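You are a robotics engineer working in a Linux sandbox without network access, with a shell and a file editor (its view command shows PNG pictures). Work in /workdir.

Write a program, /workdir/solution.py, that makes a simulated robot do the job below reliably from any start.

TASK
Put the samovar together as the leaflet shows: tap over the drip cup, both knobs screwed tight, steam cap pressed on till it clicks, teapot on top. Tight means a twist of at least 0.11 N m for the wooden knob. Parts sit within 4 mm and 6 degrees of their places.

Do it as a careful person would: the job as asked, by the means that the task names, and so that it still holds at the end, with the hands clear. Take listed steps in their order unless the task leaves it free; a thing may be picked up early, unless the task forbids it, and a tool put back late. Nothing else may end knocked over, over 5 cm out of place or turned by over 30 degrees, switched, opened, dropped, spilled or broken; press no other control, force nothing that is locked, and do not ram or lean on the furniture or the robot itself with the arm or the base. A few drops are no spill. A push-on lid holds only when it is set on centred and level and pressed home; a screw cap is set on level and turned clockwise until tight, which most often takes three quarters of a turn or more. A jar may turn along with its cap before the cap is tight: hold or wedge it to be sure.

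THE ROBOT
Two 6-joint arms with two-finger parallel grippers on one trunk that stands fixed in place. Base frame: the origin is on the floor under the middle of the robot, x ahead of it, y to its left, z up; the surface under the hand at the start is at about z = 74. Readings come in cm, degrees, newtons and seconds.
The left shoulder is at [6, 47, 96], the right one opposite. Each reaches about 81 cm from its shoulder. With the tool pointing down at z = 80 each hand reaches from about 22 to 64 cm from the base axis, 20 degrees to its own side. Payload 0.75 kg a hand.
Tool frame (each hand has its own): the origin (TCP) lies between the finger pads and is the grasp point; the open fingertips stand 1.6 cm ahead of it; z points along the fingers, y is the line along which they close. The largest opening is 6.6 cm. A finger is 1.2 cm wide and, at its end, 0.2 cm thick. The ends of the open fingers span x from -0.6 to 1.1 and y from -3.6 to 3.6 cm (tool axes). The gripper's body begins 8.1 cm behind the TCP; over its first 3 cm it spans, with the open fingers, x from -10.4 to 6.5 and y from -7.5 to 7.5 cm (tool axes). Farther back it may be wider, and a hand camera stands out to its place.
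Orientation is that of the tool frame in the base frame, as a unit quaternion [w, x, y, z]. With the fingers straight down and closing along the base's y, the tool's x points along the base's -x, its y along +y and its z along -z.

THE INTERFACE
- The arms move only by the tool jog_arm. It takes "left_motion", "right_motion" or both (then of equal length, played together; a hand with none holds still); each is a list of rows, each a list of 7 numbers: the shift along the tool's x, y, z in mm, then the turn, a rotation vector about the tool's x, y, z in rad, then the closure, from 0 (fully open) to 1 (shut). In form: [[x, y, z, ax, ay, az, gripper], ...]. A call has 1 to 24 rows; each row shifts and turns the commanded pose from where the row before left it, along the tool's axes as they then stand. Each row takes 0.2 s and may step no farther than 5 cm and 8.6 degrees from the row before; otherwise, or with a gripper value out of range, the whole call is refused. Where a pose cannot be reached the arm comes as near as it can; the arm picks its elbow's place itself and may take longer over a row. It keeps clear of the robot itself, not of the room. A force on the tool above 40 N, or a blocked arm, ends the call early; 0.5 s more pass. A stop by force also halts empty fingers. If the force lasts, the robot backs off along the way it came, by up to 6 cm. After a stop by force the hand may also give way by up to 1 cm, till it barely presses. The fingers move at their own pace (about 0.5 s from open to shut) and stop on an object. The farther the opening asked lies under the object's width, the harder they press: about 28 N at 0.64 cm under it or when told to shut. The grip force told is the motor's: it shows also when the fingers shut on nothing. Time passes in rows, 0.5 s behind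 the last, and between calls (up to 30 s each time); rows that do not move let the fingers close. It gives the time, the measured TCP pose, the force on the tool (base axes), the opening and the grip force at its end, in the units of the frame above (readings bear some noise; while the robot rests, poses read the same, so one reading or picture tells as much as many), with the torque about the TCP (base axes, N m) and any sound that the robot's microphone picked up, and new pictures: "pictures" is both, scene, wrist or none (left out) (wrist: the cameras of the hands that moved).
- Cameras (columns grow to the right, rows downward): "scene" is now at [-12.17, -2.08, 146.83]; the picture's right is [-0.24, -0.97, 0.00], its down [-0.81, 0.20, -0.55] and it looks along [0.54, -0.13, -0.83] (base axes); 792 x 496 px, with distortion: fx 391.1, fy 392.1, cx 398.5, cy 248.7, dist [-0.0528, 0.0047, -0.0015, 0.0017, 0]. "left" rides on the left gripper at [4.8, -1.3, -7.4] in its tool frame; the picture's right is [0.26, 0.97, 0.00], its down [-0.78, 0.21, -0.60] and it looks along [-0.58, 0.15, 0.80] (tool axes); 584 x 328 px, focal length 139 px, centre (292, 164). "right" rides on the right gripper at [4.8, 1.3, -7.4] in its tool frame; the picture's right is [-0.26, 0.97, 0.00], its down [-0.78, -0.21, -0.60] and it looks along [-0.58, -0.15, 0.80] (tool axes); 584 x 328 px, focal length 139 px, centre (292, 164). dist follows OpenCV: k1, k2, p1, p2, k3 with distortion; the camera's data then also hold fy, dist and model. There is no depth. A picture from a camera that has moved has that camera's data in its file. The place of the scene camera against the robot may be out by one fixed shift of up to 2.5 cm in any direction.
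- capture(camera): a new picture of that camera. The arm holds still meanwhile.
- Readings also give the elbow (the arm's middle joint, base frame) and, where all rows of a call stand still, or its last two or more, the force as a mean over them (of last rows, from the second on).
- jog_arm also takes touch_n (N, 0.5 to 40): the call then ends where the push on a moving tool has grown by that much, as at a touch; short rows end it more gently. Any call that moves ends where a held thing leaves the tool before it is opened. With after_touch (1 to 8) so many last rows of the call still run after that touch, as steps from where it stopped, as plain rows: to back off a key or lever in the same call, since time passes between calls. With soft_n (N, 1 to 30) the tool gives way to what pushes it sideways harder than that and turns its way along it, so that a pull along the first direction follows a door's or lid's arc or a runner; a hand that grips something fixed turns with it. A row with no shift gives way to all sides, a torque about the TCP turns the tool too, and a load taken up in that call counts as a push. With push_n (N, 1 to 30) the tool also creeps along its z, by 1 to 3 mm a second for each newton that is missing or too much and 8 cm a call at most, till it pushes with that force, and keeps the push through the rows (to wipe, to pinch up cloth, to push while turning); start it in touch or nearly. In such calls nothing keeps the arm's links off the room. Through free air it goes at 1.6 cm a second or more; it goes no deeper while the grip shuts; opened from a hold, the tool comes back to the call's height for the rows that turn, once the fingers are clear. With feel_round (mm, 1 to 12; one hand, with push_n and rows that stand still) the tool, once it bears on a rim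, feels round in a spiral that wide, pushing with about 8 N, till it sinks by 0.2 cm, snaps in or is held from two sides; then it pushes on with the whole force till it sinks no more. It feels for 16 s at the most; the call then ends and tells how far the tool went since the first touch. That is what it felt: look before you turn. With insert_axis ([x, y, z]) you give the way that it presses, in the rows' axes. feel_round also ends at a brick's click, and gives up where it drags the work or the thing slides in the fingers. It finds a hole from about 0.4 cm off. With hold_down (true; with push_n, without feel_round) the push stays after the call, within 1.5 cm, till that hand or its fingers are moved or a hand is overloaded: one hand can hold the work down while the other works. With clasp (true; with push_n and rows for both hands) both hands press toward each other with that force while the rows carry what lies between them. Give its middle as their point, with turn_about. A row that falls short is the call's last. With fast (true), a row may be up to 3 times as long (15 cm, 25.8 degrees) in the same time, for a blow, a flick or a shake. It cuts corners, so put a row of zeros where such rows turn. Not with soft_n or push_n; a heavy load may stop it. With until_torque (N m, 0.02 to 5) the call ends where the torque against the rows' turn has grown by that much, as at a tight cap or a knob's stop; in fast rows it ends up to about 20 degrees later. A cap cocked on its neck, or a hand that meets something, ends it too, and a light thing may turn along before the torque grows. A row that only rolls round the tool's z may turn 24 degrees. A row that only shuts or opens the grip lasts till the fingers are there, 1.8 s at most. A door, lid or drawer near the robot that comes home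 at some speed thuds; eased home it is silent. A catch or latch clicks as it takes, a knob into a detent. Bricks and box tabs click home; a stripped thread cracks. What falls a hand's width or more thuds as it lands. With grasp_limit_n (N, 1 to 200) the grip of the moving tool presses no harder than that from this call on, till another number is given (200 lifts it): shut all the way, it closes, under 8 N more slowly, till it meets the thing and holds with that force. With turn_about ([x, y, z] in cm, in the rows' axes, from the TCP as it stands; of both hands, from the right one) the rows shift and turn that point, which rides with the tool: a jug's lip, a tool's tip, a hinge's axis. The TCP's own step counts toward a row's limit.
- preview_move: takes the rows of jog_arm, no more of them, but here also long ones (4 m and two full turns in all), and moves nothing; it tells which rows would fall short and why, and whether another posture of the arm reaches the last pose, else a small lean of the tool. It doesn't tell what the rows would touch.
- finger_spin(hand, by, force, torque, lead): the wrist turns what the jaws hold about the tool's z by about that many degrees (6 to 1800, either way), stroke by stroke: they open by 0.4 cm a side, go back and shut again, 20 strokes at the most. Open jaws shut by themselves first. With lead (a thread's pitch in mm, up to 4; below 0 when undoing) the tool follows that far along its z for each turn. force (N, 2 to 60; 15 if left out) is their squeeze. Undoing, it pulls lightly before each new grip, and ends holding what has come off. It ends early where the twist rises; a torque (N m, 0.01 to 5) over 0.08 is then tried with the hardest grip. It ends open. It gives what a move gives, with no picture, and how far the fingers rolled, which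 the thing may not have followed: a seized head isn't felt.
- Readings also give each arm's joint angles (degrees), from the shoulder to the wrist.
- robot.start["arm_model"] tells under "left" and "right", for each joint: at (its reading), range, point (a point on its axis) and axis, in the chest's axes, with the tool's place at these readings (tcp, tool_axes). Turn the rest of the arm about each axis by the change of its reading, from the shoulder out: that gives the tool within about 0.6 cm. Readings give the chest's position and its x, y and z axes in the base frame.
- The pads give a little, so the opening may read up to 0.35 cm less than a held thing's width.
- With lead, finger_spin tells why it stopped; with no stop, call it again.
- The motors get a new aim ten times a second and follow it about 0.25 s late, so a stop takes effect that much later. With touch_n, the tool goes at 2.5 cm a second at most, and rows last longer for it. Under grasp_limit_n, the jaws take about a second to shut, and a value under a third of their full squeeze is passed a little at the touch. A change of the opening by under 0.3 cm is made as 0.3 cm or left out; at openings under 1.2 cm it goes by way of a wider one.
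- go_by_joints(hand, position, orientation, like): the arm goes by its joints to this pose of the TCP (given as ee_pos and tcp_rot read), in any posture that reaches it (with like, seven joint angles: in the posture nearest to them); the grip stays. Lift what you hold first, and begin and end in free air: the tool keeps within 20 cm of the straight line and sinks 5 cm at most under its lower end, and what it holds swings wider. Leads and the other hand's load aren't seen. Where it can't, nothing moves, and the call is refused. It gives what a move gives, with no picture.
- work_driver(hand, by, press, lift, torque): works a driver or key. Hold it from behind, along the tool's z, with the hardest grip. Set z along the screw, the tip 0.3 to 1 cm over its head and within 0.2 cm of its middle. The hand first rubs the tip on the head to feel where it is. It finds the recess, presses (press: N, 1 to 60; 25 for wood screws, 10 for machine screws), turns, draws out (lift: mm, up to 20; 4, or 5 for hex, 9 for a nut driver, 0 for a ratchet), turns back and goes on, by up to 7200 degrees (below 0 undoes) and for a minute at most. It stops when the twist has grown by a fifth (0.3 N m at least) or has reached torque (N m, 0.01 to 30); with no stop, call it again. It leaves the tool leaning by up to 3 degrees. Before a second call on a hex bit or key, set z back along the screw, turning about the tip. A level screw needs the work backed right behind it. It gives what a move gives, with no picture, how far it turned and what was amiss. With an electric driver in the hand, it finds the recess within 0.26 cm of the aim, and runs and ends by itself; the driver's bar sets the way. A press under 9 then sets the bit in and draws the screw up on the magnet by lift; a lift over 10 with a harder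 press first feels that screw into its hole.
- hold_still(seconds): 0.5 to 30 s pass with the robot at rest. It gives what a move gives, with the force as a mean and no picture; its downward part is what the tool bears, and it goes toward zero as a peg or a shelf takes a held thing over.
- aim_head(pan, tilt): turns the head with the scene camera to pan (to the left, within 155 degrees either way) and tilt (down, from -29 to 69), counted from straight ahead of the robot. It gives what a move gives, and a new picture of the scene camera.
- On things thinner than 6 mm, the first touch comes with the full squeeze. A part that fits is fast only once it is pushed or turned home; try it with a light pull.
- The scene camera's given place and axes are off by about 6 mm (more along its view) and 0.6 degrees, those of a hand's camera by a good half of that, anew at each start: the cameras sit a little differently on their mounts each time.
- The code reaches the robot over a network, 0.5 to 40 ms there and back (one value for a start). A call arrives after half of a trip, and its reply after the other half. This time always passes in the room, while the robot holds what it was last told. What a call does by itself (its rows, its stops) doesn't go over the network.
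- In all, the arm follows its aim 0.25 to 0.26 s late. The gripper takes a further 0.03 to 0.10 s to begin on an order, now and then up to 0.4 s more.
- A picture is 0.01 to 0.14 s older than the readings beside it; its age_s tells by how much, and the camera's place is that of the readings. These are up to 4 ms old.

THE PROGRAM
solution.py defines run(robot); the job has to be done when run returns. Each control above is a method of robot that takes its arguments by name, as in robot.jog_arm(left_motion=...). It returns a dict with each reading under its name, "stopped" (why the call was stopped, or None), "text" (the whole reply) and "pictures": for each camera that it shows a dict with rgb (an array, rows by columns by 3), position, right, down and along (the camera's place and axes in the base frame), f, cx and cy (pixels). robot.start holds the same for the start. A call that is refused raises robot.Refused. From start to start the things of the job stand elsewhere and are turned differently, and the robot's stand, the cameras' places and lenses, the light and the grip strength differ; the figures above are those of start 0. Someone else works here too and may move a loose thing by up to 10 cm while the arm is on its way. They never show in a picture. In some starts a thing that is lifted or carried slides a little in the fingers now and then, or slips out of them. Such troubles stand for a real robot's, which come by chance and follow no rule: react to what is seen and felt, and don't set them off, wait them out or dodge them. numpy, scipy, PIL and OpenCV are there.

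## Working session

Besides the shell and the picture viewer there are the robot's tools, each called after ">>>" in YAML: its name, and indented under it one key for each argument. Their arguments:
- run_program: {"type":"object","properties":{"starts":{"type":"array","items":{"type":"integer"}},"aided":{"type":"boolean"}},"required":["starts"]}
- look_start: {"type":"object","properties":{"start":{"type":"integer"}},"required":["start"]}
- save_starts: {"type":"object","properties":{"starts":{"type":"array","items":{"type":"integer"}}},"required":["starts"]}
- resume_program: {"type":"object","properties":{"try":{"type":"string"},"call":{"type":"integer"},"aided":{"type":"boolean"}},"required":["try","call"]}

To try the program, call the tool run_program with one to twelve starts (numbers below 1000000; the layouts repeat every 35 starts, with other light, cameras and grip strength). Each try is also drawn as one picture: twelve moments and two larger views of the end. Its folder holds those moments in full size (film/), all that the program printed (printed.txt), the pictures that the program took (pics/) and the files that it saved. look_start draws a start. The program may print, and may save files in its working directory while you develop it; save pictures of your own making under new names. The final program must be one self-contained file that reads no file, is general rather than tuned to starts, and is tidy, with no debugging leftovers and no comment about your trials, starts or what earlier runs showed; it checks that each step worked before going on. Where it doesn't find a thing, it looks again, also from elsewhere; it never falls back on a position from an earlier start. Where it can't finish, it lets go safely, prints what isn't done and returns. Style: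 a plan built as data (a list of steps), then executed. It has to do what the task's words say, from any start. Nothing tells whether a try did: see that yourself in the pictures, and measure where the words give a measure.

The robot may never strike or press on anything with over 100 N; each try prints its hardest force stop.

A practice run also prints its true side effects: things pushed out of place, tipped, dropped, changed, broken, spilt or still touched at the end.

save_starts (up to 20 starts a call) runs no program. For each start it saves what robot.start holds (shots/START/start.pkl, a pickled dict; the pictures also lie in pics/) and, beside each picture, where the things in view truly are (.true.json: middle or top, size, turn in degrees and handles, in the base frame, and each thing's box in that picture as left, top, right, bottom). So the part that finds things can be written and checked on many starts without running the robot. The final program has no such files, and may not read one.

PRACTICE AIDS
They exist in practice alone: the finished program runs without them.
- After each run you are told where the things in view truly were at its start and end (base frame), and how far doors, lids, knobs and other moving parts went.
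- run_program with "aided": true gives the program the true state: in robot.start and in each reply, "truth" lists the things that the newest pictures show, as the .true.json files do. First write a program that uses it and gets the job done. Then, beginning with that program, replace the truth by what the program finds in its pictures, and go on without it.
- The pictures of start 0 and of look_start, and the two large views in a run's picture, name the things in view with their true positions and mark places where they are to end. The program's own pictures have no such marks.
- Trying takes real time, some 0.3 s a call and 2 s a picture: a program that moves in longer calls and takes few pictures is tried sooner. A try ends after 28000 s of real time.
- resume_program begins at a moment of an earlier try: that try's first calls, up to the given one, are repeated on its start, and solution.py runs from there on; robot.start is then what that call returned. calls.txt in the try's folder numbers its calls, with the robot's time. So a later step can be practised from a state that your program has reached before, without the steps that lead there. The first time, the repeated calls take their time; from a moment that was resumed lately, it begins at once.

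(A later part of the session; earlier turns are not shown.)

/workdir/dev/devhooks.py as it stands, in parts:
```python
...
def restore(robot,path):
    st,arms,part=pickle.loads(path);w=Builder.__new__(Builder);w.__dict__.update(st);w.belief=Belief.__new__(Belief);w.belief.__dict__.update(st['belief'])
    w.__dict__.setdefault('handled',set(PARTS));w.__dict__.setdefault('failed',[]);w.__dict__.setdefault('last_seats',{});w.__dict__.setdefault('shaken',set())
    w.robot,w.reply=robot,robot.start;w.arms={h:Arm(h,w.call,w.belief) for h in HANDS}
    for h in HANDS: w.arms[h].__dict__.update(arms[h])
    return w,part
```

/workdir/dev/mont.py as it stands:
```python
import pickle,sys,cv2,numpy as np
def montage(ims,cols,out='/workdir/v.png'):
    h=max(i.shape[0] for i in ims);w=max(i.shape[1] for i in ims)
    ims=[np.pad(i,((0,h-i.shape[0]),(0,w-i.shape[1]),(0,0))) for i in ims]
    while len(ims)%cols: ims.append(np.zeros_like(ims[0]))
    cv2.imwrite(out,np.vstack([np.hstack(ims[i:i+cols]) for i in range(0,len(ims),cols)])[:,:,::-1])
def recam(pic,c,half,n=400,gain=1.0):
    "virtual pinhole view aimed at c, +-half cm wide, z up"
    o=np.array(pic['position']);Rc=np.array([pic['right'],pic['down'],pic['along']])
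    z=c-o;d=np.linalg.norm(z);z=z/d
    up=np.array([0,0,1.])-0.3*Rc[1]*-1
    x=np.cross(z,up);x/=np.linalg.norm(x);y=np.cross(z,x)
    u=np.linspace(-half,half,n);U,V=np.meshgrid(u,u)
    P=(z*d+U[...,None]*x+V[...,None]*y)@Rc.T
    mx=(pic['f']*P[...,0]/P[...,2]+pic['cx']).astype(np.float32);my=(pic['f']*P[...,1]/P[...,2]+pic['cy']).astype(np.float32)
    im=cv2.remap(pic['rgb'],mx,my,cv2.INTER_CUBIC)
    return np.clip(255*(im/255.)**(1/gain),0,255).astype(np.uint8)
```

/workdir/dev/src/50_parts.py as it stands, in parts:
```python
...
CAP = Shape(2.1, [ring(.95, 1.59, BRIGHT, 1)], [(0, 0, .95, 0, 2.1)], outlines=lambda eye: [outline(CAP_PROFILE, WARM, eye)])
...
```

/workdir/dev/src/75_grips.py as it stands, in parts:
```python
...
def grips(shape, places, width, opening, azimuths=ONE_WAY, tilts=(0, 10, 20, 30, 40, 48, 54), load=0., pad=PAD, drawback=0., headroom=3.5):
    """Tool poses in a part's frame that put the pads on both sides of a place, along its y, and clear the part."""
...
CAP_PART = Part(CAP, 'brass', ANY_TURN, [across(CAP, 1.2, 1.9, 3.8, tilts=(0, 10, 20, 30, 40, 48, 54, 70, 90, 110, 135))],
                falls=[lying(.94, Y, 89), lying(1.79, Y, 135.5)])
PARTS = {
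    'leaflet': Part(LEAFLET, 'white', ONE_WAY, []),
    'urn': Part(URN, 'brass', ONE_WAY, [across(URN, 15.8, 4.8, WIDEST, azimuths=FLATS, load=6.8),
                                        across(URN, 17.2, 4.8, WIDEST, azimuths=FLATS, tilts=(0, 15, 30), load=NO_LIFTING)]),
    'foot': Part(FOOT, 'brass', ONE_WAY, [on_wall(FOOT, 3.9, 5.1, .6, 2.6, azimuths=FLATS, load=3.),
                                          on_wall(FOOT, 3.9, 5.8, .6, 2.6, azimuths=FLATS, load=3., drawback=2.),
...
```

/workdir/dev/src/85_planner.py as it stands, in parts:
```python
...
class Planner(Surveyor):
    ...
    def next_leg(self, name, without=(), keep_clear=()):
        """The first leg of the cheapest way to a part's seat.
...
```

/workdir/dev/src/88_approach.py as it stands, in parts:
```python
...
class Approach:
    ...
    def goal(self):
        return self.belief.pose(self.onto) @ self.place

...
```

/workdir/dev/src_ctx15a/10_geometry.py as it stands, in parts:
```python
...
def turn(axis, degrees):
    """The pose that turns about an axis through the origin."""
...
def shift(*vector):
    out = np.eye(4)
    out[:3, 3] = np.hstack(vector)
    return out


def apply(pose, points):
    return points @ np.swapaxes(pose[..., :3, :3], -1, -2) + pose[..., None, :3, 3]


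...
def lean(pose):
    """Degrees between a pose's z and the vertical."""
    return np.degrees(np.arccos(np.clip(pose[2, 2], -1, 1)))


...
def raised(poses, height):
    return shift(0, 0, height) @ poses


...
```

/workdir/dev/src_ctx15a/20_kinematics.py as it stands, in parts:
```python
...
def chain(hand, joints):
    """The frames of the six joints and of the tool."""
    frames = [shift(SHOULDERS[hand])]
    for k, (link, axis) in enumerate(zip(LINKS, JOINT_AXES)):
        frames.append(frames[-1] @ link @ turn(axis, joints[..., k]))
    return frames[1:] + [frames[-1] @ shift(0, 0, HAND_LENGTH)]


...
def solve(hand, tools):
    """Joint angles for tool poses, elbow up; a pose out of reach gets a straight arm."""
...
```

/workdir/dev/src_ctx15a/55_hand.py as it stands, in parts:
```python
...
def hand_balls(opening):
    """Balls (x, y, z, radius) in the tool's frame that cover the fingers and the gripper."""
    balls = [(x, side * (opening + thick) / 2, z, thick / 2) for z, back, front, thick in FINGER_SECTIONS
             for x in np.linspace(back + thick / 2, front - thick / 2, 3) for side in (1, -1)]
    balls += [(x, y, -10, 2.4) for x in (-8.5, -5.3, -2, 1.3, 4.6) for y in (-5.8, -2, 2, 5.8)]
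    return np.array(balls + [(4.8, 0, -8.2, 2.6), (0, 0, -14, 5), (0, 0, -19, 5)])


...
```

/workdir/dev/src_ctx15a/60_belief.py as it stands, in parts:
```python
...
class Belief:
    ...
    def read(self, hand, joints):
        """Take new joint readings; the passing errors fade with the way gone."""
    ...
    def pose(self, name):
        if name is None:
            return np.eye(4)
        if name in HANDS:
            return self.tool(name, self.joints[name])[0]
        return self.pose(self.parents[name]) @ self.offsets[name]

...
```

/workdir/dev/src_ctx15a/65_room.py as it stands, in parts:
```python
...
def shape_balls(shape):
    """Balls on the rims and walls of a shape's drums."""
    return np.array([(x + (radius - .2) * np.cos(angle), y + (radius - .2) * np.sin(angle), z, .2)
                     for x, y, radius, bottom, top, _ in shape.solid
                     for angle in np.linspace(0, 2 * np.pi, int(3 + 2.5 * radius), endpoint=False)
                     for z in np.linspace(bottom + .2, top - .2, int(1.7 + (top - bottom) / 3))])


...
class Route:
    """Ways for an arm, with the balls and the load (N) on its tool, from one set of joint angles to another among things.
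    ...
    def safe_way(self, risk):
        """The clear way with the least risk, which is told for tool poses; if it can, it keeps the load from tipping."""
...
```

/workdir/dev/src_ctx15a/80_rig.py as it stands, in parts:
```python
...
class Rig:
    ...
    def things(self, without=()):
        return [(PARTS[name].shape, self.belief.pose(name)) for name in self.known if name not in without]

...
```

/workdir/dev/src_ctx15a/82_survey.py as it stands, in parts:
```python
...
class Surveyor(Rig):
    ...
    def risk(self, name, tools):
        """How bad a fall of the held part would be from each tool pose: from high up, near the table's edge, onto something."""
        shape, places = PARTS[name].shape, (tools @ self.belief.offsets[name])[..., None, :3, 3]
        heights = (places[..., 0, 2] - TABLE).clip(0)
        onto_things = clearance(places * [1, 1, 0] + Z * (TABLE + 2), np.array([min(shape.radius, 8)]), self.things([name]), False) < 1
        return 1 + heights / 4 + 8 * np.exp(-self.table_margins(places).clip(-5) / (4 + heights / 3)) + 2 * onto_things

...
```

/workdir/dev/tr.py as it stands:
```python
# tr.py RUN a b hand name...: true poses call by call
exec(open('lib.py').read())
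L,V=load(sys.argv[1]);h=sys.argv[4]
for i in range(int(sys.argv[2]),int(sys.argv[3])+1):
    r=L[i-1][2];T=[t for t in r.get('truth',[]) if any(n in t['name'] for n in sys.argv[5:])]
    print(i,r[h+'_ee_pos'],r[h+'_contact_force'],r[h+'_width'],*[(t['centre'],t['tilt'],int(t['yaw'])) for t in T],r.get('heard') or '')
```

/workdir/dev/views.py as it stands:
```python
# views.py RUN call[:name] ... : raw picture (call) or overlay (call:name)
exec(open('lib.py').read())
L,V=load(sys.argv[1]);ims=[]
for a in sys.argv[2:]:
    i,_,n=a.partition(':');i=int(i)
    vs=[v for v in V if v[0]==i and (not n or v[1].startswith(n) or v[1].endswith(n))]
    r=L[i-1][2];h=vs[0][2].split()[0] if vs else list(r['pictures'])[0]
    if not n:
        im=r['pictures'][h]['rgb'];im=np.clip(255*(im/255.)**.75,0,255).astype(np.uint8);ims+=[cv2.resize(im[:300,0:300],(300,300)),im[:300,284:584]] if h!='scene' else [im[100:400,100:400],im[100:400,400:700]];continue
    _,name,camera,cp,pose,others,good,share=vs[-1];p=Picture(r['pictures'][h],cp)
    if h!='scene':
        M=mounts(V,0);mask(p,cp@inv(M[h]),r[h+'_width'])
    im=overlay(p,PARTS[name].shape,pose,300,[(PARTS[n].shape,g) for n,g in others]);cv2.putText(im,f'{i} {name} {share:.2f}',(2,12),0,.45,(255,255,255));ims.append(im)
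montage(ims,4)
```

```bash
cd /workdir/dev; cat src/65_room.py; cat src/77_finder.py
```

```text
# ---------------------------------------------------------------- room

PLATFORM_FRONT, PLATFORM_TOP, PLATFORM_MARGIN = 18., 83.3, 1.
MOST_TORQUE = 10.55  # N m with which the shoulder still lifts


def shape_gaps(shape, points):
    """Distances from points in a shape's own frame to its solid."""
    x, y, radius, bottom, top, bore = shape.solid.T
    reach = np.hypot(points[..., :1] - x, points[..., 1:2] - y)
    out = np.maximum(reach - radius, bore - reach)
    up = np.maximum(points[..., 2:] - top, bottom - points[..., 2:])
    return np.where((out > 0) & (up > 0), np.hypot(out, up), np.maximum(out, up)).min(-1)


def shape_balls(shape):
    """Balls on the rims and walls of a shape's drums."""
    return np.array([(x + (radius - .2) * np.cos(angle), y + (radius - .2) * np.sin(angle), z, .2)
                     for x, y, radius, bottom, top, _ in shape.solid
                     for angle in np.linspace(0, 2 * np.pi, int(3 + 2.5 * radius), endpoint=False)
                     for z in np.linspace(bottom + .2, top - .2, int(1.7 + (top - bottom) / 3))])


def clearance(points, radii, things, fixtures=True, enough=4.):
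    """The least gap from each set of balls to things (shape, pose) and to the table and the robot's platform."""
    gaps = np.full(points.shape[:-1], 99.)
    if fixtures:
        ahead, above = points[..., 0] - PLATFORM_FRONT, points[..., 2] - PLATFORM_TOP
        gaps = np.minimum(points[..., 2] - TABLE, np.maximum(ahead, above) - PLATFORM_MARGIN)
    for shape, pose in things:
        middle = pose[:3, 3] + pose[:3, 2] * shape.height / 2
        near = norm(points - middle, axis=-1) < np.hypot(shape.radius, shape.height / 2) + radii + enough
        if near.any():
            gaps[near] = np.minimum(gaps[near], shape_gaps(shape, apply(inv(pose), points[near])))
    return np.minimum((gaps - radii).min(-1), enough)


class Route:
    """Ways for an arm, with the balls and the load (N) on its tool, from one set of joint angles to another among things.

    A way is a list of stretches, each a row of joint angles that the arm passes without a halt.
    """

    def __init__(self, hand, start, goal, balls, load, things):
        self.hand, self.start, self.goal, self.balls, self.load, self.things = hand, start, goal, balls, load, things
        self.ends = chain(hand, np.array([start, goal]))[-1]
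        self.end_gaps = clearance(*arm_balls(hand, np.array([start, goal]), balls), things, enough=2.5) - .3
        self.shortfalls = {}

    def needed(self, joints):
        """The gap to keep; less near an end that has less."""
        distances = norm(chain(self.hand, joints)[-1][..., None, :3, 3] - self.ends[:, :3, 3], axis=-1)
        return np.minimum((self.end_gaps + .3 * distances).min(-1), 2.5)

    def shortfall(self, start, end):
        key = start.tobytes() + end.tobytes()
        if key not in self.shortfalls:
            joints = np.linspace(start, end, int(abs((end - start) * JOINT_SWEEP).sum() / 1.5) + 2)
            self.shortfalls[key] = (self.needed(joints) - clearance(*arm_balls(self.hand, joints, self.balls), self.things)).max(initial=0)
        return self.shortfalls[key]

    def short_way(self):
        """The shortest clear way with at most one corner over each end; None if there is none."""
        def corners(tool):
            inward = unit((SHOULDERS[self.hand] - tool[:3, 3]) * [1, 1, 0])
            tools = [shift(inward * back + Z * up) @ tool for up in (0, 4, 8, 13, 19, 26) for back in (0, 4, 10, 18)]
            return [[]] + [[corner] for corner in solve(self.hand, np.array(tools[1:])) if leeway(corner) > -3]

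        paths = [[self.start, *first, *second, self.goal] for first, second in itertools.product(*map(corners, self.ends))]
        paths.sort(key=lambda path: norm(np.diff(path, axis=0) * JOINT_SWEEP, axis=1).sum() + 3 * len(path))
        best, least = None, .7
        for path in paths:
            legs = list(zip(path, path[1:]))
            if least and all(self.shortfall(*leg) < least for leg in legs[::2] + legs[1::2]):
                best, least = [np.linspace(*leg, 9) for leg in legs], max(self.shortfall(*leg) for leg in legs)
        return best

    def safe_way(self, risk):
        """The clear way with the least risk, which is told for tool poses; if it can, it keeps the load from tipping."""
        steps = strides(chain(self.hand, np.linspace(self.start, self.goal, 9))[-1])
        shares = np.linspace(0, 1, int(max(norm(steps[:, :2].sum(0)) / 3, norm(steps[:, 3:], axis=1).sum() / .2)) + 3)
        first, last = self.ends
        *_, sine, cosine = Rotation.from_matrix(last[:3, :3] @ first[:3, :3].T).as_quat()
        twist = np.degrees(steps[:, 5].sum())
        twist += wrap(np.degrees(2 * np.arctan2(sine, cosine)) - twist)
        tipping = between(first, turn(Z, -twist) @ last)
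        level = np.array([turn(Z, twist * share) @ nudge(first, tipping * share) for share in shares])
        for tools in (level, chain(self.hand, np.linspace(self.start, self.goal, len(shares)))[-1]):
            path = self.thread(tools, risk)
            if len(path) and all(self.shortfall(*leg) < .7 for leg in zip(path, path[1:])):
                say('  safe way', tools is level)  #dev
                return [path]
        say('  NO safe way')  #dev
        return None

    def thread(self, tools, risk):
        """The joint angles of the cheapest way through a grid of places round the straight line, with the tool turned as in tools."""
        first, last = self.ends[:, :3, 3]
        count = int(abs(last[2] - first[2]) / 3) + 2
        levels = np.sort(np.r_[np.linspace(first[2], last[2], count), max(first[2], last[2]) + np.arange(3, 19, 3)])
        sideways = np.outer(np.arange(-15, 16, 3), turn(Z, heading(last - first))[:3, 1])
        grid = np.tile(tools[:, None, None], (1, len(sideways), len(levels), 1, 1))
        grid[..., :3, 3] = np.linspace(first, last, len(tools))[:, None, None] + sideways[:, None]
        grid[..., 2, 3] = levels
        joints = solve(self.hand, grid)
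        costs = np.ravel([risk(poses) + self.crowding(angles) for poses, angles in zip(grid, joints)])
        cells, joints = np.indices(grid.shape[:3]).reshape(3, -1).T, joints.reshape(-1, 6)
        pairs = cKDTree(cells).query_pairs(1.8, output_type='ndarray')
        pairs = pairs[np.isfinite(costs[pairs]).all(1) & (np.ptp(joints[pairs], axis=1).max(1) < 40)]
        graph = csr_matrix((costs[pairs].sum(1) * norm(np.ptp(cells[pairs], axis=1), axis=1), pairs.T), (len(costs),) * 2)
        source, target = (norm(grid - end, axis=(-1, -2)).argmin() for end in self.ends)
        onward, nodes = csgraph.dijkstra(graph, False, target, True)[1], [source]
        while onward[nodes[-1]] >= 0:
            nodes.append(onward[nodes[-1]])
        path = joints[nodes]
        path[1:-1] = (path[:-2] + 2 * path[1:-1] + path[2:]) / 4
        return path if len(path) > 1 else []

    def crowding(self, joints):
        """What speaks against these joint angles for their nearness to things, to the joints' limits and to the shoulder's."""
        balls, needed, slack = arm_balls(self.hand, joints, self.balls), self.needed(joints), leeway(joints)
        spare, ends = clearance(*balls, self.things, False, 6) - needed, np.array([self.start, self.goal])
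        strength = torques(self.hand, ends, self.load)[:, 1].max(initial=MOST_TORQUE) - torques(self.hand, joints, self.load)[..., 1]
        free = (spare > 0) & (clearance(*balls, []) > needed - .4) & (slack > leeway(ends).min(initial=0) - 3) & (strength > -.05)
        return np.where(free, 12 * np.exp(-spare.clip(0) / 1.2) + 3 * np.exp(-slack.clip(0) / 5) + 3 * np.exp(-strength.clip(0) / .3), np.inf)
# ---------------------------------------------------------------- finder

PLAIN = 1.  # likeness and share of marks, added, from which a part counts as found


def tones(picture):
    """Masks of a picture by material, judged against the green of the table, and the stretch that the table covers."""
    rgb = cv2.GaussianBlur(picture.rgb, (0, 0), .6) + 4
    green = (rgb[..., 1] > 1.17 * rgb[..., 0]) & (rgb[..., 1] > rgb[..., 2]) & (picture.free > 0)
    ratio = np.log(rgb / np.median(rgb[green if green.any() else ~green], 0))
    light = ratio[..., 1]
    red, blue = ratio[..., 0] - light, ratio[..., 2] - light
    grey, black = (red > .14) & (red < .6) & (blue > -.05), (light < -.55) & (blue > -.25) & (red + blue > .1) & (red < .5)
    table = (red < .14) & (abs(blue) < .3) & (light < .4) & ~black & (picture.free > 0)
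    _, labels, sizes, _ = cv2.connectedComponentsWithStats(cv2.erode(table.astype(np.uint8), np.ones((3, 3))))
    stretch = np.isin(labels, 1 + np.flatnonzero(sizes[1:, 4] > sizes[1:, 4].max(initial=0) / 6)).astype(np.uint8)
    if stretch.any():
        cv2.fillConvexPoly(stretch, cv2.convexHull(cv2.findNonZero(stretch)), 1)
    return {'table': table, 'stretch': stretch, 'black': black,
            'steel': grey & (abs(light) < .6), 'white': grey & (light > .35),
            'brass': (blue < -.45) & (red > .1) & (red < .8 - .3 * (blue + .45)),
            'brown': (red > .5) & (light < -.1) & (blue > -1.2), 'wood': (red > .45) & (light > -.3) & (abs(blue + .45) < .35)}


def hide_platform(picture):
    pixels = np.indices(picture.free.shape[::-1]).T
    picture.free[picture.on_level(pixels, PLATFORM_TOP)[:, 0].reshape(picture.free.shape) < PLATFORM_FRONT - .5] = 0


def values_at(image, picture, points):
    """An image's values where points show; 0 where they don't."""
    pixels = picture.project(points)
    shown = picture.sees(pixels)
    column, row = np.moveaxis(np.rint(pixels * shown[..., None]).astype(int), -1, 0)
    return image[row, column] * shown


def hulls(picture, shape, pose, margin=0.):
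    """The outlines, in pixels, of a shape's drums that lie ahead of the camera."""
    circle = turn(Z, range(0, 360, 30))[:, :3, 0]
    drums = [apply(pose, np.vstack([circle * (radius + margin) + (x, y, z) for z in (bottom - margin, top + margin)]))
             for x, y, radius, bottom, top, _ in shape.solid]
    drums = [drum[(drum - picture.pose[:3, 3]) @ picture.pose[:3, 2] > 1] for drum in drums]
    return [cv2.convexHull(np.rint(picture.project(drum).clip(-3e3, 3e3)).astype(np.int32)) for drum in drums if len(drum)]


def covered(picture, things):
    """A copy of the picture without the things (shape, pose) that are accounted for."""
    rest = copy.copy(picture)
    rest.free = picture.free.copy()
    for shape, pose in things:
        for hull in hulls(picture, shape, pose, .3):
            cv2.fillConvexPoly(rest.free, hull, 0)
    return rest


def likeness(picture, masks, part, pose):
    """How well a part's silhouette is filled with its material and surrounded by table; at most 1."""
    layers = np.zeros((3, *picture.free.shape), np.uint8)
    for layer, margin in zip(layers, (-.1, .15, .8 + part.shape.radius / 15)):
        for hull in hulls(picture, part.shape, pose, margin):
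            cv2.fillConvexPoly(layer, hull, 1)
    left, top, width, height = cv2.boundingRect(layers[2])
    box = np.s_[top:top + height, left:left + width]
    inside, edge, near, free = (image[box] > 0 for image in (*layers, picture.free))
    own, other = masks[part.tone][box], ~masks['table'][box]
    if (inside & free).sum() < .55 * inside.sum() + 5 or not (near & ~edge & free).any():
        return -1.
    return (.6 * own + .4 * other)[inside & free].mean() - (.6 * own + .6 * other)[near & ~edge & free].mean() - .3 * (~free[inside]).mean()


def candidates(picture, masks, part, rest, middle, span):
    """Poses on the table within span of middle at which a part would show in its own colour."""
    shape, centre = part.shape, apply(rest, part.shape.height / 2 * Z[None])
    pitch = np.clip(shape.radius / 5, .4, 1)
    places = np.mgrid[-span:span:pitch, -span:span:pitch, :1].reshape(3, -1).T + [*middle, 0]
    places = places[(places[:, 0] > PLATFORM_FRONT - 2) & (places[:, 0] < 85) & (abs(places[:, 1]) < 65)]
    fill = cv2.blur(((.7 * masks[part.tone] + .3 * ~masks['table']) * masks['stretch']).astype(np.float32), (3, 3))
    core = centre * Z + np.vstack([np.eye(3), -np.eye(3)]) * min(shape.radius / 2, 4)
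    places = places[values_at(fill, picture, core + places[:, None]).mean(1) > .3]
    period = 360 / len(part.turns) if lean(rest) < 1 else 360
    yaws = np.arange(0, period if period > 15 and shape is not LID else 1, min(80 / shape.radius, 22.5))
    poses = np.concatenate([placed_at(places + yaw * Z, shift(-centre[0, :2], 0) @ rest) for yaw in yaws])
    points = shape_balls(shape)[:, :3]
    merits = values_at(fill, picture, apply(poses, points[::len(points) // 50 + 1])).mean(1)
    middles, chosen = np.tile(places, (len(yaws), 1)), []
    for _ in range(6):
        if merits.max(initial=0) > .35:
            near = np.flatnonzero(norm(middles - middles[merits.argmax()], axis=1) < shape.radius + 1)
            near = near[np.argsort(-merits[near])]
            best_by_yaw = np.unique(near // len(places), return_index=True)[1]
            chosen += list(poses[np.union1d(near[:30:3], near[best_by_yaw * (lean(rest) > 45)])])
            merits[near] = 0
    return sorted(chosen, key=lambda pose: -likeness(picture, masks, part, pose))


def swung(shape, pose, yaw):
    """A pose turned about the vertical through the middle of the shape's axis."""
    middle = pose[:3, 3] + pose[:3, 2] * shape.height / 2
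    return shift(middle) @ turn(Z, yaw) @ shift(-middle) @ pose


def evidence(share, seen):
    """What a fit's marks say for it; those that are missing speak against it."""
    return seen * (share - .4)


def locate(picture, masks, part, rests, middle, span):
    """A part's pose on the table as fitted, and as it rests exactly; None where it doesn't show plainly."""
    def fit(start):
        pose, _, share, seen = refine(picture, part.shape, start, start, spread(1, .1, 1.5, 12))
        return likeness(picture, masks, part, pose), share, seen, pose

    found = []
    for rest in rests:
        fits = [fit(pose) for pose in candidates(picture, masks, part, rest, middle, span)[:8 if lean(rest) > 45 else 4]]
        alike, share, _, pose = max(fits, key=lambda fit: fit[0] + fit[1], default=(-1, 0, 0, None))
        if alike + share > .5 and (part.turns != ANY_TURN or lean(pose) > 45):
            if part.shape is LID:
                fits = [fit(best_turn(picture, lid_pins(), pose, 180)[0])]
            else:
                fits += [fit(swung(part.shape, pose, yaw)) for yaw in np.arange(0, 360, 15 if part.shape.radius > 6 else 30)]
            most = max(fit[2] for fit in fits)
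            alike, share, _, pose = max(fits, key=lambda fit: fit[0] + evidence(*fit[1:3]) / most)
        if alike + share > PLAIN:
            found.append((alike + share, pose, placed_at(np.array([[*pose[:2, 3], heading((pose @ inv(rest))[:3, 0])]]), rest)[0]))
        say('    locate', f'{alike:.2f} {share:.2f}', None if pose is None else pose[:3, 3])  #dev
    return max(found, key=lambda fit: fit[0])[1:] if found else None


def vanished(picture, masks, shape, pose):
    """Whether bare table shows where a thing should be."""
    inside = np.zeros_like(picture.free)
    for hull in hulls(picture, shape, pose, -.1):
        cv2.fillConvexPoly(inside, hull, 1)
    shown = inside & picture.free > 0
    return shown.sum() > .3 * inside.sum() + 10 and masks['table'][shown].mean() > .65


def table_points(picture, masks, reach):
    """Places at which a picture shows the table, up to reach times as far from the camera as that is high."""
    rows, columns = np.nonzero(cv2.erode((masks['table'] & masks['stretch']).astype(np.uint8), np.ones((5, 5)))[::3, ::3])
    points = picture.on_level(np.c_[np.r_[columns, 0], np.r_[rows, 0]] * 3, TABLE)[:-1]
    return points[norm(points - picture.pose[:3, 3], axis=1) < reach * (picture.pose[2, 3] - TABLE), :2]


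def locate_leaflet(picture, masks):
    """The leaflet's pose, from the line on which its white face meets the table; None if there is none."""
    poses = placed_at(np.mgrid[55:95., -50:51:2, -135:-44:3].reshape(3, -1).T, shift(0, 0, TABLE))
    along = np.linspace(-20, 20, 14)
    face = apply(poses, np.array([(x, -9.65 + .45 * z, z) for x in along for z in (.5, 3)]))
    front = apply(poses, np.array([(x, -10.6, 0) for x in along] + [(x, -9, 0) for x in (-24, -22.5, 22.5, 24)]))
    merits = values_at(masks['white'], picture, face).mean(1) + values_at(masks['table'], picture, front).mean(1)
    return poses[merits.argmax()] if merits.max() > 1.3 else None
```

```bash
cd /workdir/dev; python3 tr.py 051_start243 903 920 left "steam" | cut -c1-150; python3 views.py 051_start243 "912:steam" 912 909; grep "spot steam" ../runs/051_start243/say.txt | tail -4
```

```text
903 [54.62, 24.4, 76.05] [2.9, -1.2, -0.1] 1.77 ([54.6, 24.1, 75.1], 0, 79) 
904 [54.83, 24.29, 79.36] [1.1, -0.3, -2.0] 0.0 ([56.6, 22.1, 74.9], 90, -8) 
905 [54.88, 24.28, 79.35] [1.1, -0.6, 0.5] 1.5 ([56.9, 22.0, 74.9], 93, -5) 
906 [55.21, 24.1, 86.53] [0.6, -0.3, -2.1] 1.5 ([56.9, 22.0, 74.9], 93, -5) 
907 [55.22, 24.13, 86.53] [-0.2, -0.5, -0.4] 1.5 ([56.9, 22.0, 74.9], 93, -5) 
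908 [26.09, 47.14, 108.92] [1.5, -0.4, 0.1] 1.5 ([56.9, 22.0, 74.9], 93, -5) 
909 [26.09, 47.14, 108.92] [1.5, -0.4, 0.1] 1.5 ([56.9, 22.0, 74.9], 93, -5) 
910 [31.98, 36.38, 105.41] [-2.0, 0.3, -0.4] 1.5 ([56.9, 22.0, 74.9], 93, -5) 
911 [30.89, 22.08, 100.02] [-1.1, 1.3, -0.5] 1.5 ([56.9, 22.0, 74.9], 93, -5) 
912 [30.89, 22.08, 100.02] [-1.1, 1.3, -0.5] 1.5 ([56.9, 22.0, 74.9], 93, -5) 
913 [30.9, 21.97, 99.99] [-2.1, 1.3, -0.9] 3.0 ([56.9, 22.0, 74.9], 93, -5) 
914 [31.82, 36.2, 105.52] [2.2, -0.9, 0.7] 3.0 ([56.9, 22.0, 74.9], 93, -5) 
915 [26.1, 46.97, 108.96] [1.3, -0.2, 0.6] 3.0 ([56.9, 22.0, 74.9], 93, -5) 
916 [26.1, 46.97, 108.96] [1.3, -0.2, 0.6] 3.0 ([56.9, 22.0, 74.9], 93, -5) 
917 [26.07, 46.99, 108.96] [1.9, 0.1, -0.8] 4.5 ([56.9, 22.0, 74.9], 93, -5) 
918 [26.05, 46.99, 108.96] [1.0, 0.0, 0.0] 6.0 ([56.9, 22.0, 74.9], 93, -5) 
919 [26.01, 47.01, 108.99] [2.2, -0.4, 0.5] 6.6 ([56.9, 22.0, 74.9], 93, -5) 
920 [26.01, 47.01, 108.99] [2.2, -0.4, 0.5] 6.6 ([56.9, 22.0, 74.9], 93, -5) 
[754]     spot steam cap   ok  d16 sh0.75 n50/50 sur0.2 [-0.03 -0.01  0.04] [ 0.   0.2 -0. ] true-fit [ 0.22 -0.09 -0.07] yaw -45 tilt 0
[895]     spot steam cap   ok  d16 sh0.69 n50/50 sur0.0 [-0.03  0.01 -0.  ] [ 0.   0.1 -0. ] true-fit [ 0.23 -0.12 -0.04] yaw -45 tilt 0
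[897]     spot steam cap   ok  d13 sh0.70 n51/51 sur0.1 [-0.02 -0.    0.02] [-0.1  0.1  0. ] true-fit [ 0.22 -0.11 -0.06] yaw -45 tilt 0
[912]     spot steam cap   ok  d42 sh0.77 n50/50 sur0.0 [ 0.02 -0.   -0.02] [-0.   0.1  0.3] true-fit [-0.33 -0.17 -0.82] yaw 174 tilt 93
```

View /workdir/v.png

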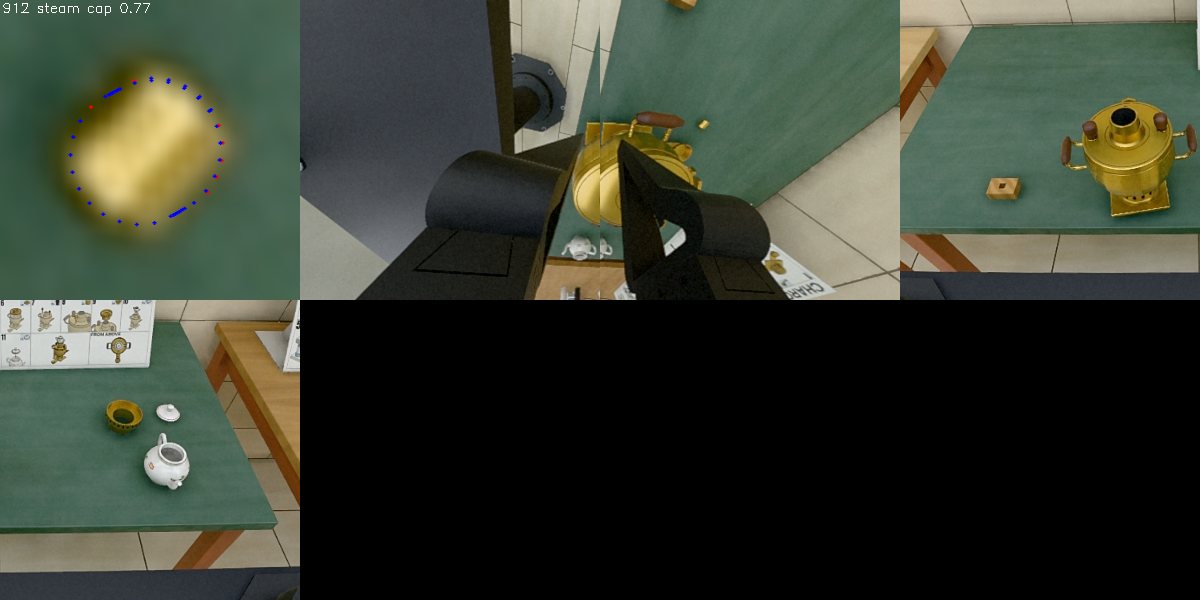

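```bash
cd /workdir/dev; cat > cq.py <<'E'
exec(open('lib.py').read())
class R:
    start={}
w,_=restore(R,open('/workdir/runs/051_start243/ck916.pkl','rb').read());w.failed=[]
for extra in (0,1):
    if extra: CAP_PART.grips.append(grips(CAP, [shift(0, 0, 1.05) @ turn(X, side) for side in (90, -90)], 2.1, 3.8, tilts=(0,), pad=np.array([.15,0,1.]),drawback=2.))
    for rest in CAP_PART.falls:
        o=[]
        for yaw in range(-5,350,45):
            w.belief.offsets['steam cap']=shift(56.9,22,0)@turn(Z,yaw)@shift(-1,0,0)@rest
            l=w.next_leg('steam cap');o.append(f'{l.cost:.0f}')
        print(extra,round(lean(rest)),*o)
w,_=restore(R,open('/workdir/runs/051_start244/ck797.pkl','rb').read())
print(w.table.round())
n='teapot lid';leg=w.next_leg(n);print(leg.cost,180-lean(leg.goal@leg.grip))
def way(leg,show=True):
    h=leg.hand;a=solve(h,raised(w.belief.pose(n)@leg.grip,3));b=solve(h,raised(leg.goal@leg.grip,3.1))
    own=shape_balls(PARTS[n].shape);balls=np.vstack([hand_balls(1.4),np.c_[apply(inv(leg.grip),own[:,:3]),own[:,3]]])
    keep=w.belief.offsets[n];things=w.things([n]);w.belief.offsets[n]=inv(leg.grip)
    r=Route(h,a,b,balls,0,things).safe_way(lambda t:w.risk(n,t))[0];T=chain(h,r)[-1];k=w.risk(n,T);w.belief.offsets[n]=keep
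    P=(T@inv(leg.grip))[:,:3,3]
    if show:
        for p,x,j in zip(P,k,r): print(p.round(),x.round(1),j.round())
    return (k[1:]*norm(np.diff(P,axis=0),axis=1)).sum(),P[:,0].min()
print(way(leg))
E
python3 cq.py
```

```text
0 89 inf 10 4 4 inf 10 9 9
0 136 inf 12 10 inf inf 16 15 inf
1 89 13 10 4 4 13 10 9 9
1 136 inf 12 10 inf inf 16 15 inf
[[ 91. -55.]
 [ 90.  67.]
 [ 89.  69.]
 [ 86.  70.]
 [ 76.  70.]
 [ 23.  70.]
 [ 21.  70.]
 [ 21.  68.]
 [ 21.  67.]
 [ 21.  56.]
 [ 21.  27.]
 [ 21. -43.]
 [ 22. -55.]
 [ 22. -56.]
 [ 22. -57.]
 [ 72. -56.]
 [ 90. -56.]]
1.7739997057468002 39.819868438063395
[ 24. -23.  77.] 6.2 [ 41.  33. 105.  17.  79.  18.]
[ 27. -24.  78.] 4.7 [ 38.  34. 101.  14.  82.  16.]
[ 29. -25.  80.] 4.7 [35. 33. 98. 13. 87. 15.]
[ 30. -26.  83.] 5.6 [34. 30. 96. 12. 92. 15.]
[ 29. -25.  86.] 6.9 [35. 26. 96. 13. 95. 17.]
[ 27. -24.  89.] 8.9 [38. 22. 97. 14. 98. 20.]
[ 24. -23.  91.] 11.2 [ 42.  18.  97.  16. 101.  23.]
[ 22. -21.  94.] 13.2 [ 49.  18.  93.  15. 106.  23.]
[ 20. -18.  94.] 14.9 [ 56.  20.  88.  14. 109.  21.]
[ 18. -16.  94.] 16.7 [ 62.  24.  83.  12. 112.  18.]
[ 17. -13.  94.] 18.2 [ 68.  27.  77.   9. 115.  13.]
[ 17. -12.  94.] 18.1 [ 71.  31.  70.   4. 118.   6.]
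[ 17. -11.  94.] 17.4 [ 73.  34.  65.  -1. 121.  -2.]
[18. -9. 94.] 16.6 [ 76.  37.  59.  -7. 122. -12.]
[19. -8. 94.] 15.4 [ 77.  39.  56. -14. 122. -22.]
[22. -8. 94.] 13.7 [ 77.  40.  55. -20. 120. -33.]
[23. -6. 94.] 12.8 [ 78.  40.  55. -26. 116. -42.]
[24. -5. 95.] 12.6 [ 79.  40.  54. -30. 113. -51.]
[24. -4. 97.] 12.8 [ 80.  39.  51. -34. 111. -62.]
[ 25.  -2. 100.] 13.3 [ 81.  38.  48. -37. 110. -73.]
[ 26.  -1. 103.] 15.9 [ 82.  37.  44. -40. 108. -83.]
[ 26.   1. 106.] 16.5 [ 82.  36.  39. -41. 105. -95.]
[ 28.   2. 109.] 16.9 [  80.   36.   34.  -40.  102. -107.]
[ 30.   2. 111.] 16.7 [  77.   34.   32.  -37.   97. -119.]
[ 34.   3. 111.] 15.9 [  72.   30.   39.  -32.   87. -129.]
[ 37.   3. 109.] 14.6 [  67.   26.   51.  -26.   73. -138.]
(np.float64(936.1086953707088), np.float64(16.684712479253314))
```

```bash
cd /workdir/dev; wc -l src/*; cat src/80_rig.py
```

```text
    12 src/00_head.py
    89 src/10_geometry.py
    69 src/20_kinematics.py
    74 src/30_marks.py
   188 src/40_vision.py
   131 src/50_parts.py
    38 src/55_hand.py
   137 src/60_belief.py
   125 src/65_room.py
   172 src/70_arm.py
    62 src/75_grips.py
   154 src/77_finder.py
    22 src/78_plan.py
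   214 src/80_rig.py
   116 src/82_survey.py
   315 src/85_planner.py
   144 src/88_approach.py
   308 src/90_hands.py
   171 src/95_job.py
  2541 total
# ---------------------------------------------------------------- rig

PARKED = {hand: solve(hand, shift(26, SHOULDERS[hand][1], 109) @ DOWN) for hand in HANDS}
MODEL_ERROR = spread(.035, .05, .3, .3)
SLIPPED, PUSHED = spread(.6, .6, 6, 6), spread(2, .03, .2, 8)
SHOWN, FAINT = .45, .35  # the shares of its marks from which a part counts as seen, at once or where no other pose fits better
SMALL = 4.  # the radius under which a picture tells little of a part in the hand or on its seat


class Rig:
    """The robot's arms and cameras, and what they have shown so far."""

    def __init__(self, robot):
        self.robot, self.belief, self.reply = robot, Belief(), robot.start
        self.known, self.fastened, self.twins, self.handled, self.snaps = [], [], {}, set(), 0
        for hand in HANDS:
            self.belief.read(hand, read_joints(robot.start, hand))
            mount = inv(read_pose(robot.start, hand)) @ Picture(robot.start['pictures'][hand]).pose
            self.belief.enter(hand + ' camera', mount, spread(.3, .35, .25, .25), hand)
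        self.arms = {hand: Arm(hand, self.call, self.belief) for hand in HANDS}

    def call(self, control, **arguments):
        try:
            self.reply = getattr(self.robot, control)(**arguments)
        except self.robot.Refused as refusal:
            raise Trouble(f'a move was refused: {refusal}') from None
        self.snaps += any(sound in (self.reply.get('heard') or '') for sound in ('snap', 'click'))
        for hand in HANDS:
            self.belief.read(hand, read_joints(self.reply, hand))
        record(self, control, arguments)  #dev
        return self.reply

    def enter(self, name, offset, doubt, parent=None):
        self.belief.enter(name, offset, doubt, parent)
        self.known = [other for other in PARTS if other in self.known or other == name]

    def things(self, without=()):
        return [(PARTS[name].shape, self.belief.pose(name)) for name in self.known if name not in without]

    def play(self, name, slide, swing):
        """The covariance of a held part's slip between the pads, by so many cm and degrees."""
        pads = self.belief.pose(self.belief.parents[name]) @ shift(PAD)
        x, y, z = pads[:3, :3].T
        swinging = one_way(np.cross(y, self.belief.pose(name)[:3, 3] - pads[:3, 3]), y) * np.radians(swing) ** 2
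        return one_way(x * slide, 0, 0, 0) + one_way(z * slide, 0, 0, 0) + swinging

    def picture(self, source):
        """A new picture of the scene camera or of a hand's, with the robot itself masked."""
        shot = self.robot.capture(camera=source)
        record_shot(self, shot)  #dev
        picture = Picture(shot['pictures'][source], self.belief.pose(source + ' camera'))
        picture.camera = source + ' camera'
        if source in HANDS:
            for hull, side in itertools.product(FINGER_HULLS, (1, -1)):
                corners = apply(self.arms[source].tool, (np.array(hull) + Y * self.reply[source + '_width'] / 2) * [1, side, 1])
                cv2.fillConvexPoly(picture.free, cv2.convexHull(np.clip(picture.project(corners), -3e3, 3e3).astype(np.int32)), 0)
            picture.free = cv2.erode(picture.free, np.ones((5, 5)))
            picture.free[285:] = 0
        hide_platform(picture)
        balls = [ball for hand in HANDS if hand != source for ball in zip(*arm_balls(hand, self.arms[hand].joints, hand_balls(WIDEST)))]
        return covered(picture, [(Shape(0, [], [(0, 0, radius, -radius, radius)]), shift(middle)) for middle, radius in balls])

    def calibrate(self, hand, data):
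        """Learn where a hand's camera sits from a picture of its open fingers."""
        picture = Picture(data)
        picture.camera = hand + ' camera'
        self.spot(picture, hand, finger_shape(hand), needed=.6)

    def spot(self, picture, name, shape, starts=None, needed=SHOWN, slack=np.zeros((6, 6))):
        """Fit a thing from the best of starts, or near where it is believed; slack is the covariance of an unnoticed move.

        Returns the share of its marks that show, and learns from the fit if that is over needed. None: it is out of view.
        """
        picture.pose, prior = self.belief.pose(picture.camera), self.belief.pose(name)
        screens = self.things([name])
        count = len(placed_marks(picture, shape, prior, screens)[0])
        if count < 18:
            return None
        doubt = self.belief.relation(name, picture.camera)[1]
        loose = 3 * (doubt + slack) + 4 * MODEL_ERROR
        fits = [refine(picture, shape, start, prior, loose, screens)
                for start in starts or likely_poses(picture, shape, prior, doubt + slack, screens)]
        pose, information, share, seen = max(fits, key=lambda fit: fit[2] * min(fit[3], count))
        error = MODEL_ERROR + one_way((prior - picture.pose)[:3, 3] * (.003 + .025 / shape.radius), 0, 0, 0)
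        if shape is KEY:
            error = error + spin(prior, 5)
        if shape in (URN, LID, TEAPOT) and seen:
            looks, screens, turned, plain = self.find_turn(picture, name, pose, loose)
            angle = turn_from(prior, turned)
            jumped = abs(angle) > 1.5 + 2.5 * np.degrees(np.sqrt(doubt[5, 5]))
            if not plain or jumped and not fits_better(picture, looks, turned, turned @ turn(Z, -angle), screens):
                if plain: say('    JUMP REFUSED', name, angle)  #dev
                turned, error = pose, error + spin(prior, 50)
            elif jumped:
                slack = slack + spin(prior, angle)
                loose = 3 * (doubt + slack) + 4 * MODEL_ERROR
            say('    turn', name, plain, f'{turn_from(prior, turned):.1f}')  #dev
            pose, information, share, seen = refine(picture, looks, turned, prior, loose, screens, ROUNDS[2:])
        step = between(prior, pose)
        surprise = step @ inv(loose) @ step
        trace_spot(self, picture, picture.camera, name, shape, screens, pose, step, share, seen, count, surprise, share > needed and seen > .6 * count and surprise < 12)  #dev
        if seen < .6 * count or surprise > 12:
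            return 0.
        if share > needed:
            blur = inv(np.eye(6) + information @ error)
            if slack.any():
                self.belief.loosen(name, slack)
            self.belief.learn(name, picture.camera, blur @ information, blur @ (information + inv(loose)) @ step)
        return share

    def find_turn(self, picture, name, pose, doubt):
        """For a nearly round part: the shape to fit, what may hide it, its pose as best turned, and whether plainly so."""
        shape = PARTS[name].shape
        if shape is not LID:
            return shape, self.things([name]), *best_fitted_turn(picture, shape, pose, self.things([name]))
        knobs = [knob for knob in self.fastened if STEPS[knob].finish == 'screw']
        studs, screens = [STEPS[knob].seat[:2] for knob in knobs], self.things([name, *knobs])
        turned, plain = best_turn(picture, lid_pins(studs), pose, np.clip(80 * np.sqrt(doubt[5, 5]), 16, 50), screens)
        if plain:
            return lid_pins(studs, LID_RINGS.edges), screens, turned, True
        return LID_RINGS, self.things([name]), pose, False

    def weigh_twin(self, picture, name):
        """Gather evidence on whether a part on the table stands as believed or the other way round."""
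        shape, pose = PARTS[name].shape, self.belief.pose(name)
        picture.pose, poses = self.belief.pose(picture.camera), [pose, swung(shape, pose, 180)]
        if shape is LID:
            poses[1] = best_turn(picture, lid_pins(), poses[1], 165, self.things([name]))[0]
        fits = [refine(picture, shape, start, start, spread(.5, .1, 1, 3), self.things([name]))[2:] for start in poses]
        if max(share for share, _ in fits) > .45:
            self.twins[name] += evidence(*fits[0]) - evidence(*fits[1])
            say('    twin', name, self.twins[name])  #dev
        if self.twins[name] < 0:
            self.belief.enter(name, poses[1], spread(.5, .03, .2, 4))
            self.twins[name] *= -1
        if self.twins[name] > 40:
            del self.twins[name]

    def find(self, picture, name, middle=(50, 0), span=66):
        """Search a picture for a part on the table, and take it up into the belief."""
        part, picture.pose = PARTS[name], self.belief.pose(picture.camera)
        self.known = [other for other in self.known if other != name]
        say('   find', name)  #dev
        rests = part.rests + part.falls * (name in self.handled)
        found = locate(covered(picture, self.things([name, *self.belief.riders(name)])), tones(picture), part, rests, middle, span)
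        if found:
            fitted, resting = found
            faceless = part.turns == ANY_TURN and lean(resting) < 45
            self.enter(name, resting, spread(2, .03, .2, .1 if faceless else 8))
            self.spot(picture, name, part.shape, [fitted], needed=.3)
            if part.turns == ONE_WAY or lean(resting) > 45:
                self.twins[name] = 0.
                self.weigh_twin(picture, name)
        return bool(found)

    def gone(self, picture, name, share):
        """Whether a part on the table is plainly not where it was believed."""
        shape, pose, others = PARTS[name].shape, self.belief.pose(name), self.things([name])
        if shape is FOOT and share < .1 and 'urn' not in self.belief.riders(name):
            if len(placed_marks(picture, shape, pose, others)[0]) > 60:
                return True
        return share <= SHOWN and vanished(covered(picture, others), tones(picture), shape, pose)

    def study(self, picture):
        """Learn from all parts in a picture; tells for each the share of its marks that show where it was believed."""
        eye, zoom = picture.pose[:3, 3], picture.focal[0] / 139
        reach = {name: norm(self.belief.pose(name)[:3, 3] - eye) / zoom for name in self.known}
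        order = sorted(self.known, key=lambda name: reach[name] / PARTS[name].shape.radius ** .5)
        shares = {name: self.spot(picture, name, PARTS[name].shape) for name in order if reach[name] < 25 + 5 * PARTS[name].shape.radius}
        for name, share in shares.items():
            if share is None or self.belief.parents[name]:
                continue
            if self.gone(picture, name, share):
                say('VANISHED', name)  #dev
                shares[name] = float(self.find(picture, name, self.belief.pose(name)[:2, 3], 14))
            elif name in self.twins:
                self.weigh_twin(picture, name)
        return shares

    def look(self, source, name=None):
        """Learn from a new picture; tells whether the named part shows where it was believed or nearby. None: it is out of view."""
        picture = self.picture(source)
        share = self.study(picture).get(name)
        if share is None:
            return None
        if share > SHOWN or name not in self.known:
            return bool(share > SHOWN)
        shape, parent = PARTS[name].shape, self.belief.parents[name]
        if parent in HANDS:
            moved = self.spot_slipped(picture, name, share)
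        elif parent and shape.radius < SMALL and share > FAINT:
            return True
        else:
            moved = (self.spot(picture, name, shape, needed=.55, slack=SLIPPED if parent else PUSHED) or 0) > .55
        if moved or (shape.radius > SMALL or not parent) and (self.spot(picture, name, shape, needed=FAINT) or 0) > FAINT:
            return True
        return not parent and self.find(picture, name, self.belief.pose(name)[:2, 3], 14)

    def spot_slipped(self, picture, name, share):
        """Whether a held part shows better than by this share once it is taken to have slid or swung between the pads."""
        shape, pose, pads = PARTS[name].shape, self.belief.pose(name), self.belief.pose(self.belief.parents[name]) @ shift(PAD)
        slides = np.array([shift(x, 0, z) for x, z in itertools.product((-.5, 0, .5), repeat=2)])
        guesses, needed = [(shape, slides, .4, 2)], .58
        if shape is CAP:
            guesses += [(CAP_BEFORE_BRASS, slides[[4]], .1, 1), (CAP_BEFORE_BRASS, slides, .4, 2)]
        if shape.radius > SMALL:
            guesses, needed = [(shape, np.vstack([slides, turn(Y, range(-32, 33, 4))]), .4, 16)], max(share + .08, .4)
        return any((self.spot(picture, name, looks, list(pads @ slips @ inv(pads) @ pose), needed, self.play(name, slide, swing)) or 0) > needed
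                   for looks, slips, slide, swing in guesses)

    def watch(self, hand, name, creep):
        """Look at a held part, which may have crept by about so much in the fingers. False: a big one does not show."""
        self.belief.loosen(name, self.play(name, creep, 10 * creep))
        return self.look(hand, name) is not False or PARTS[name].shape.radius < SMALL or bool(self.look('scene', name))
```

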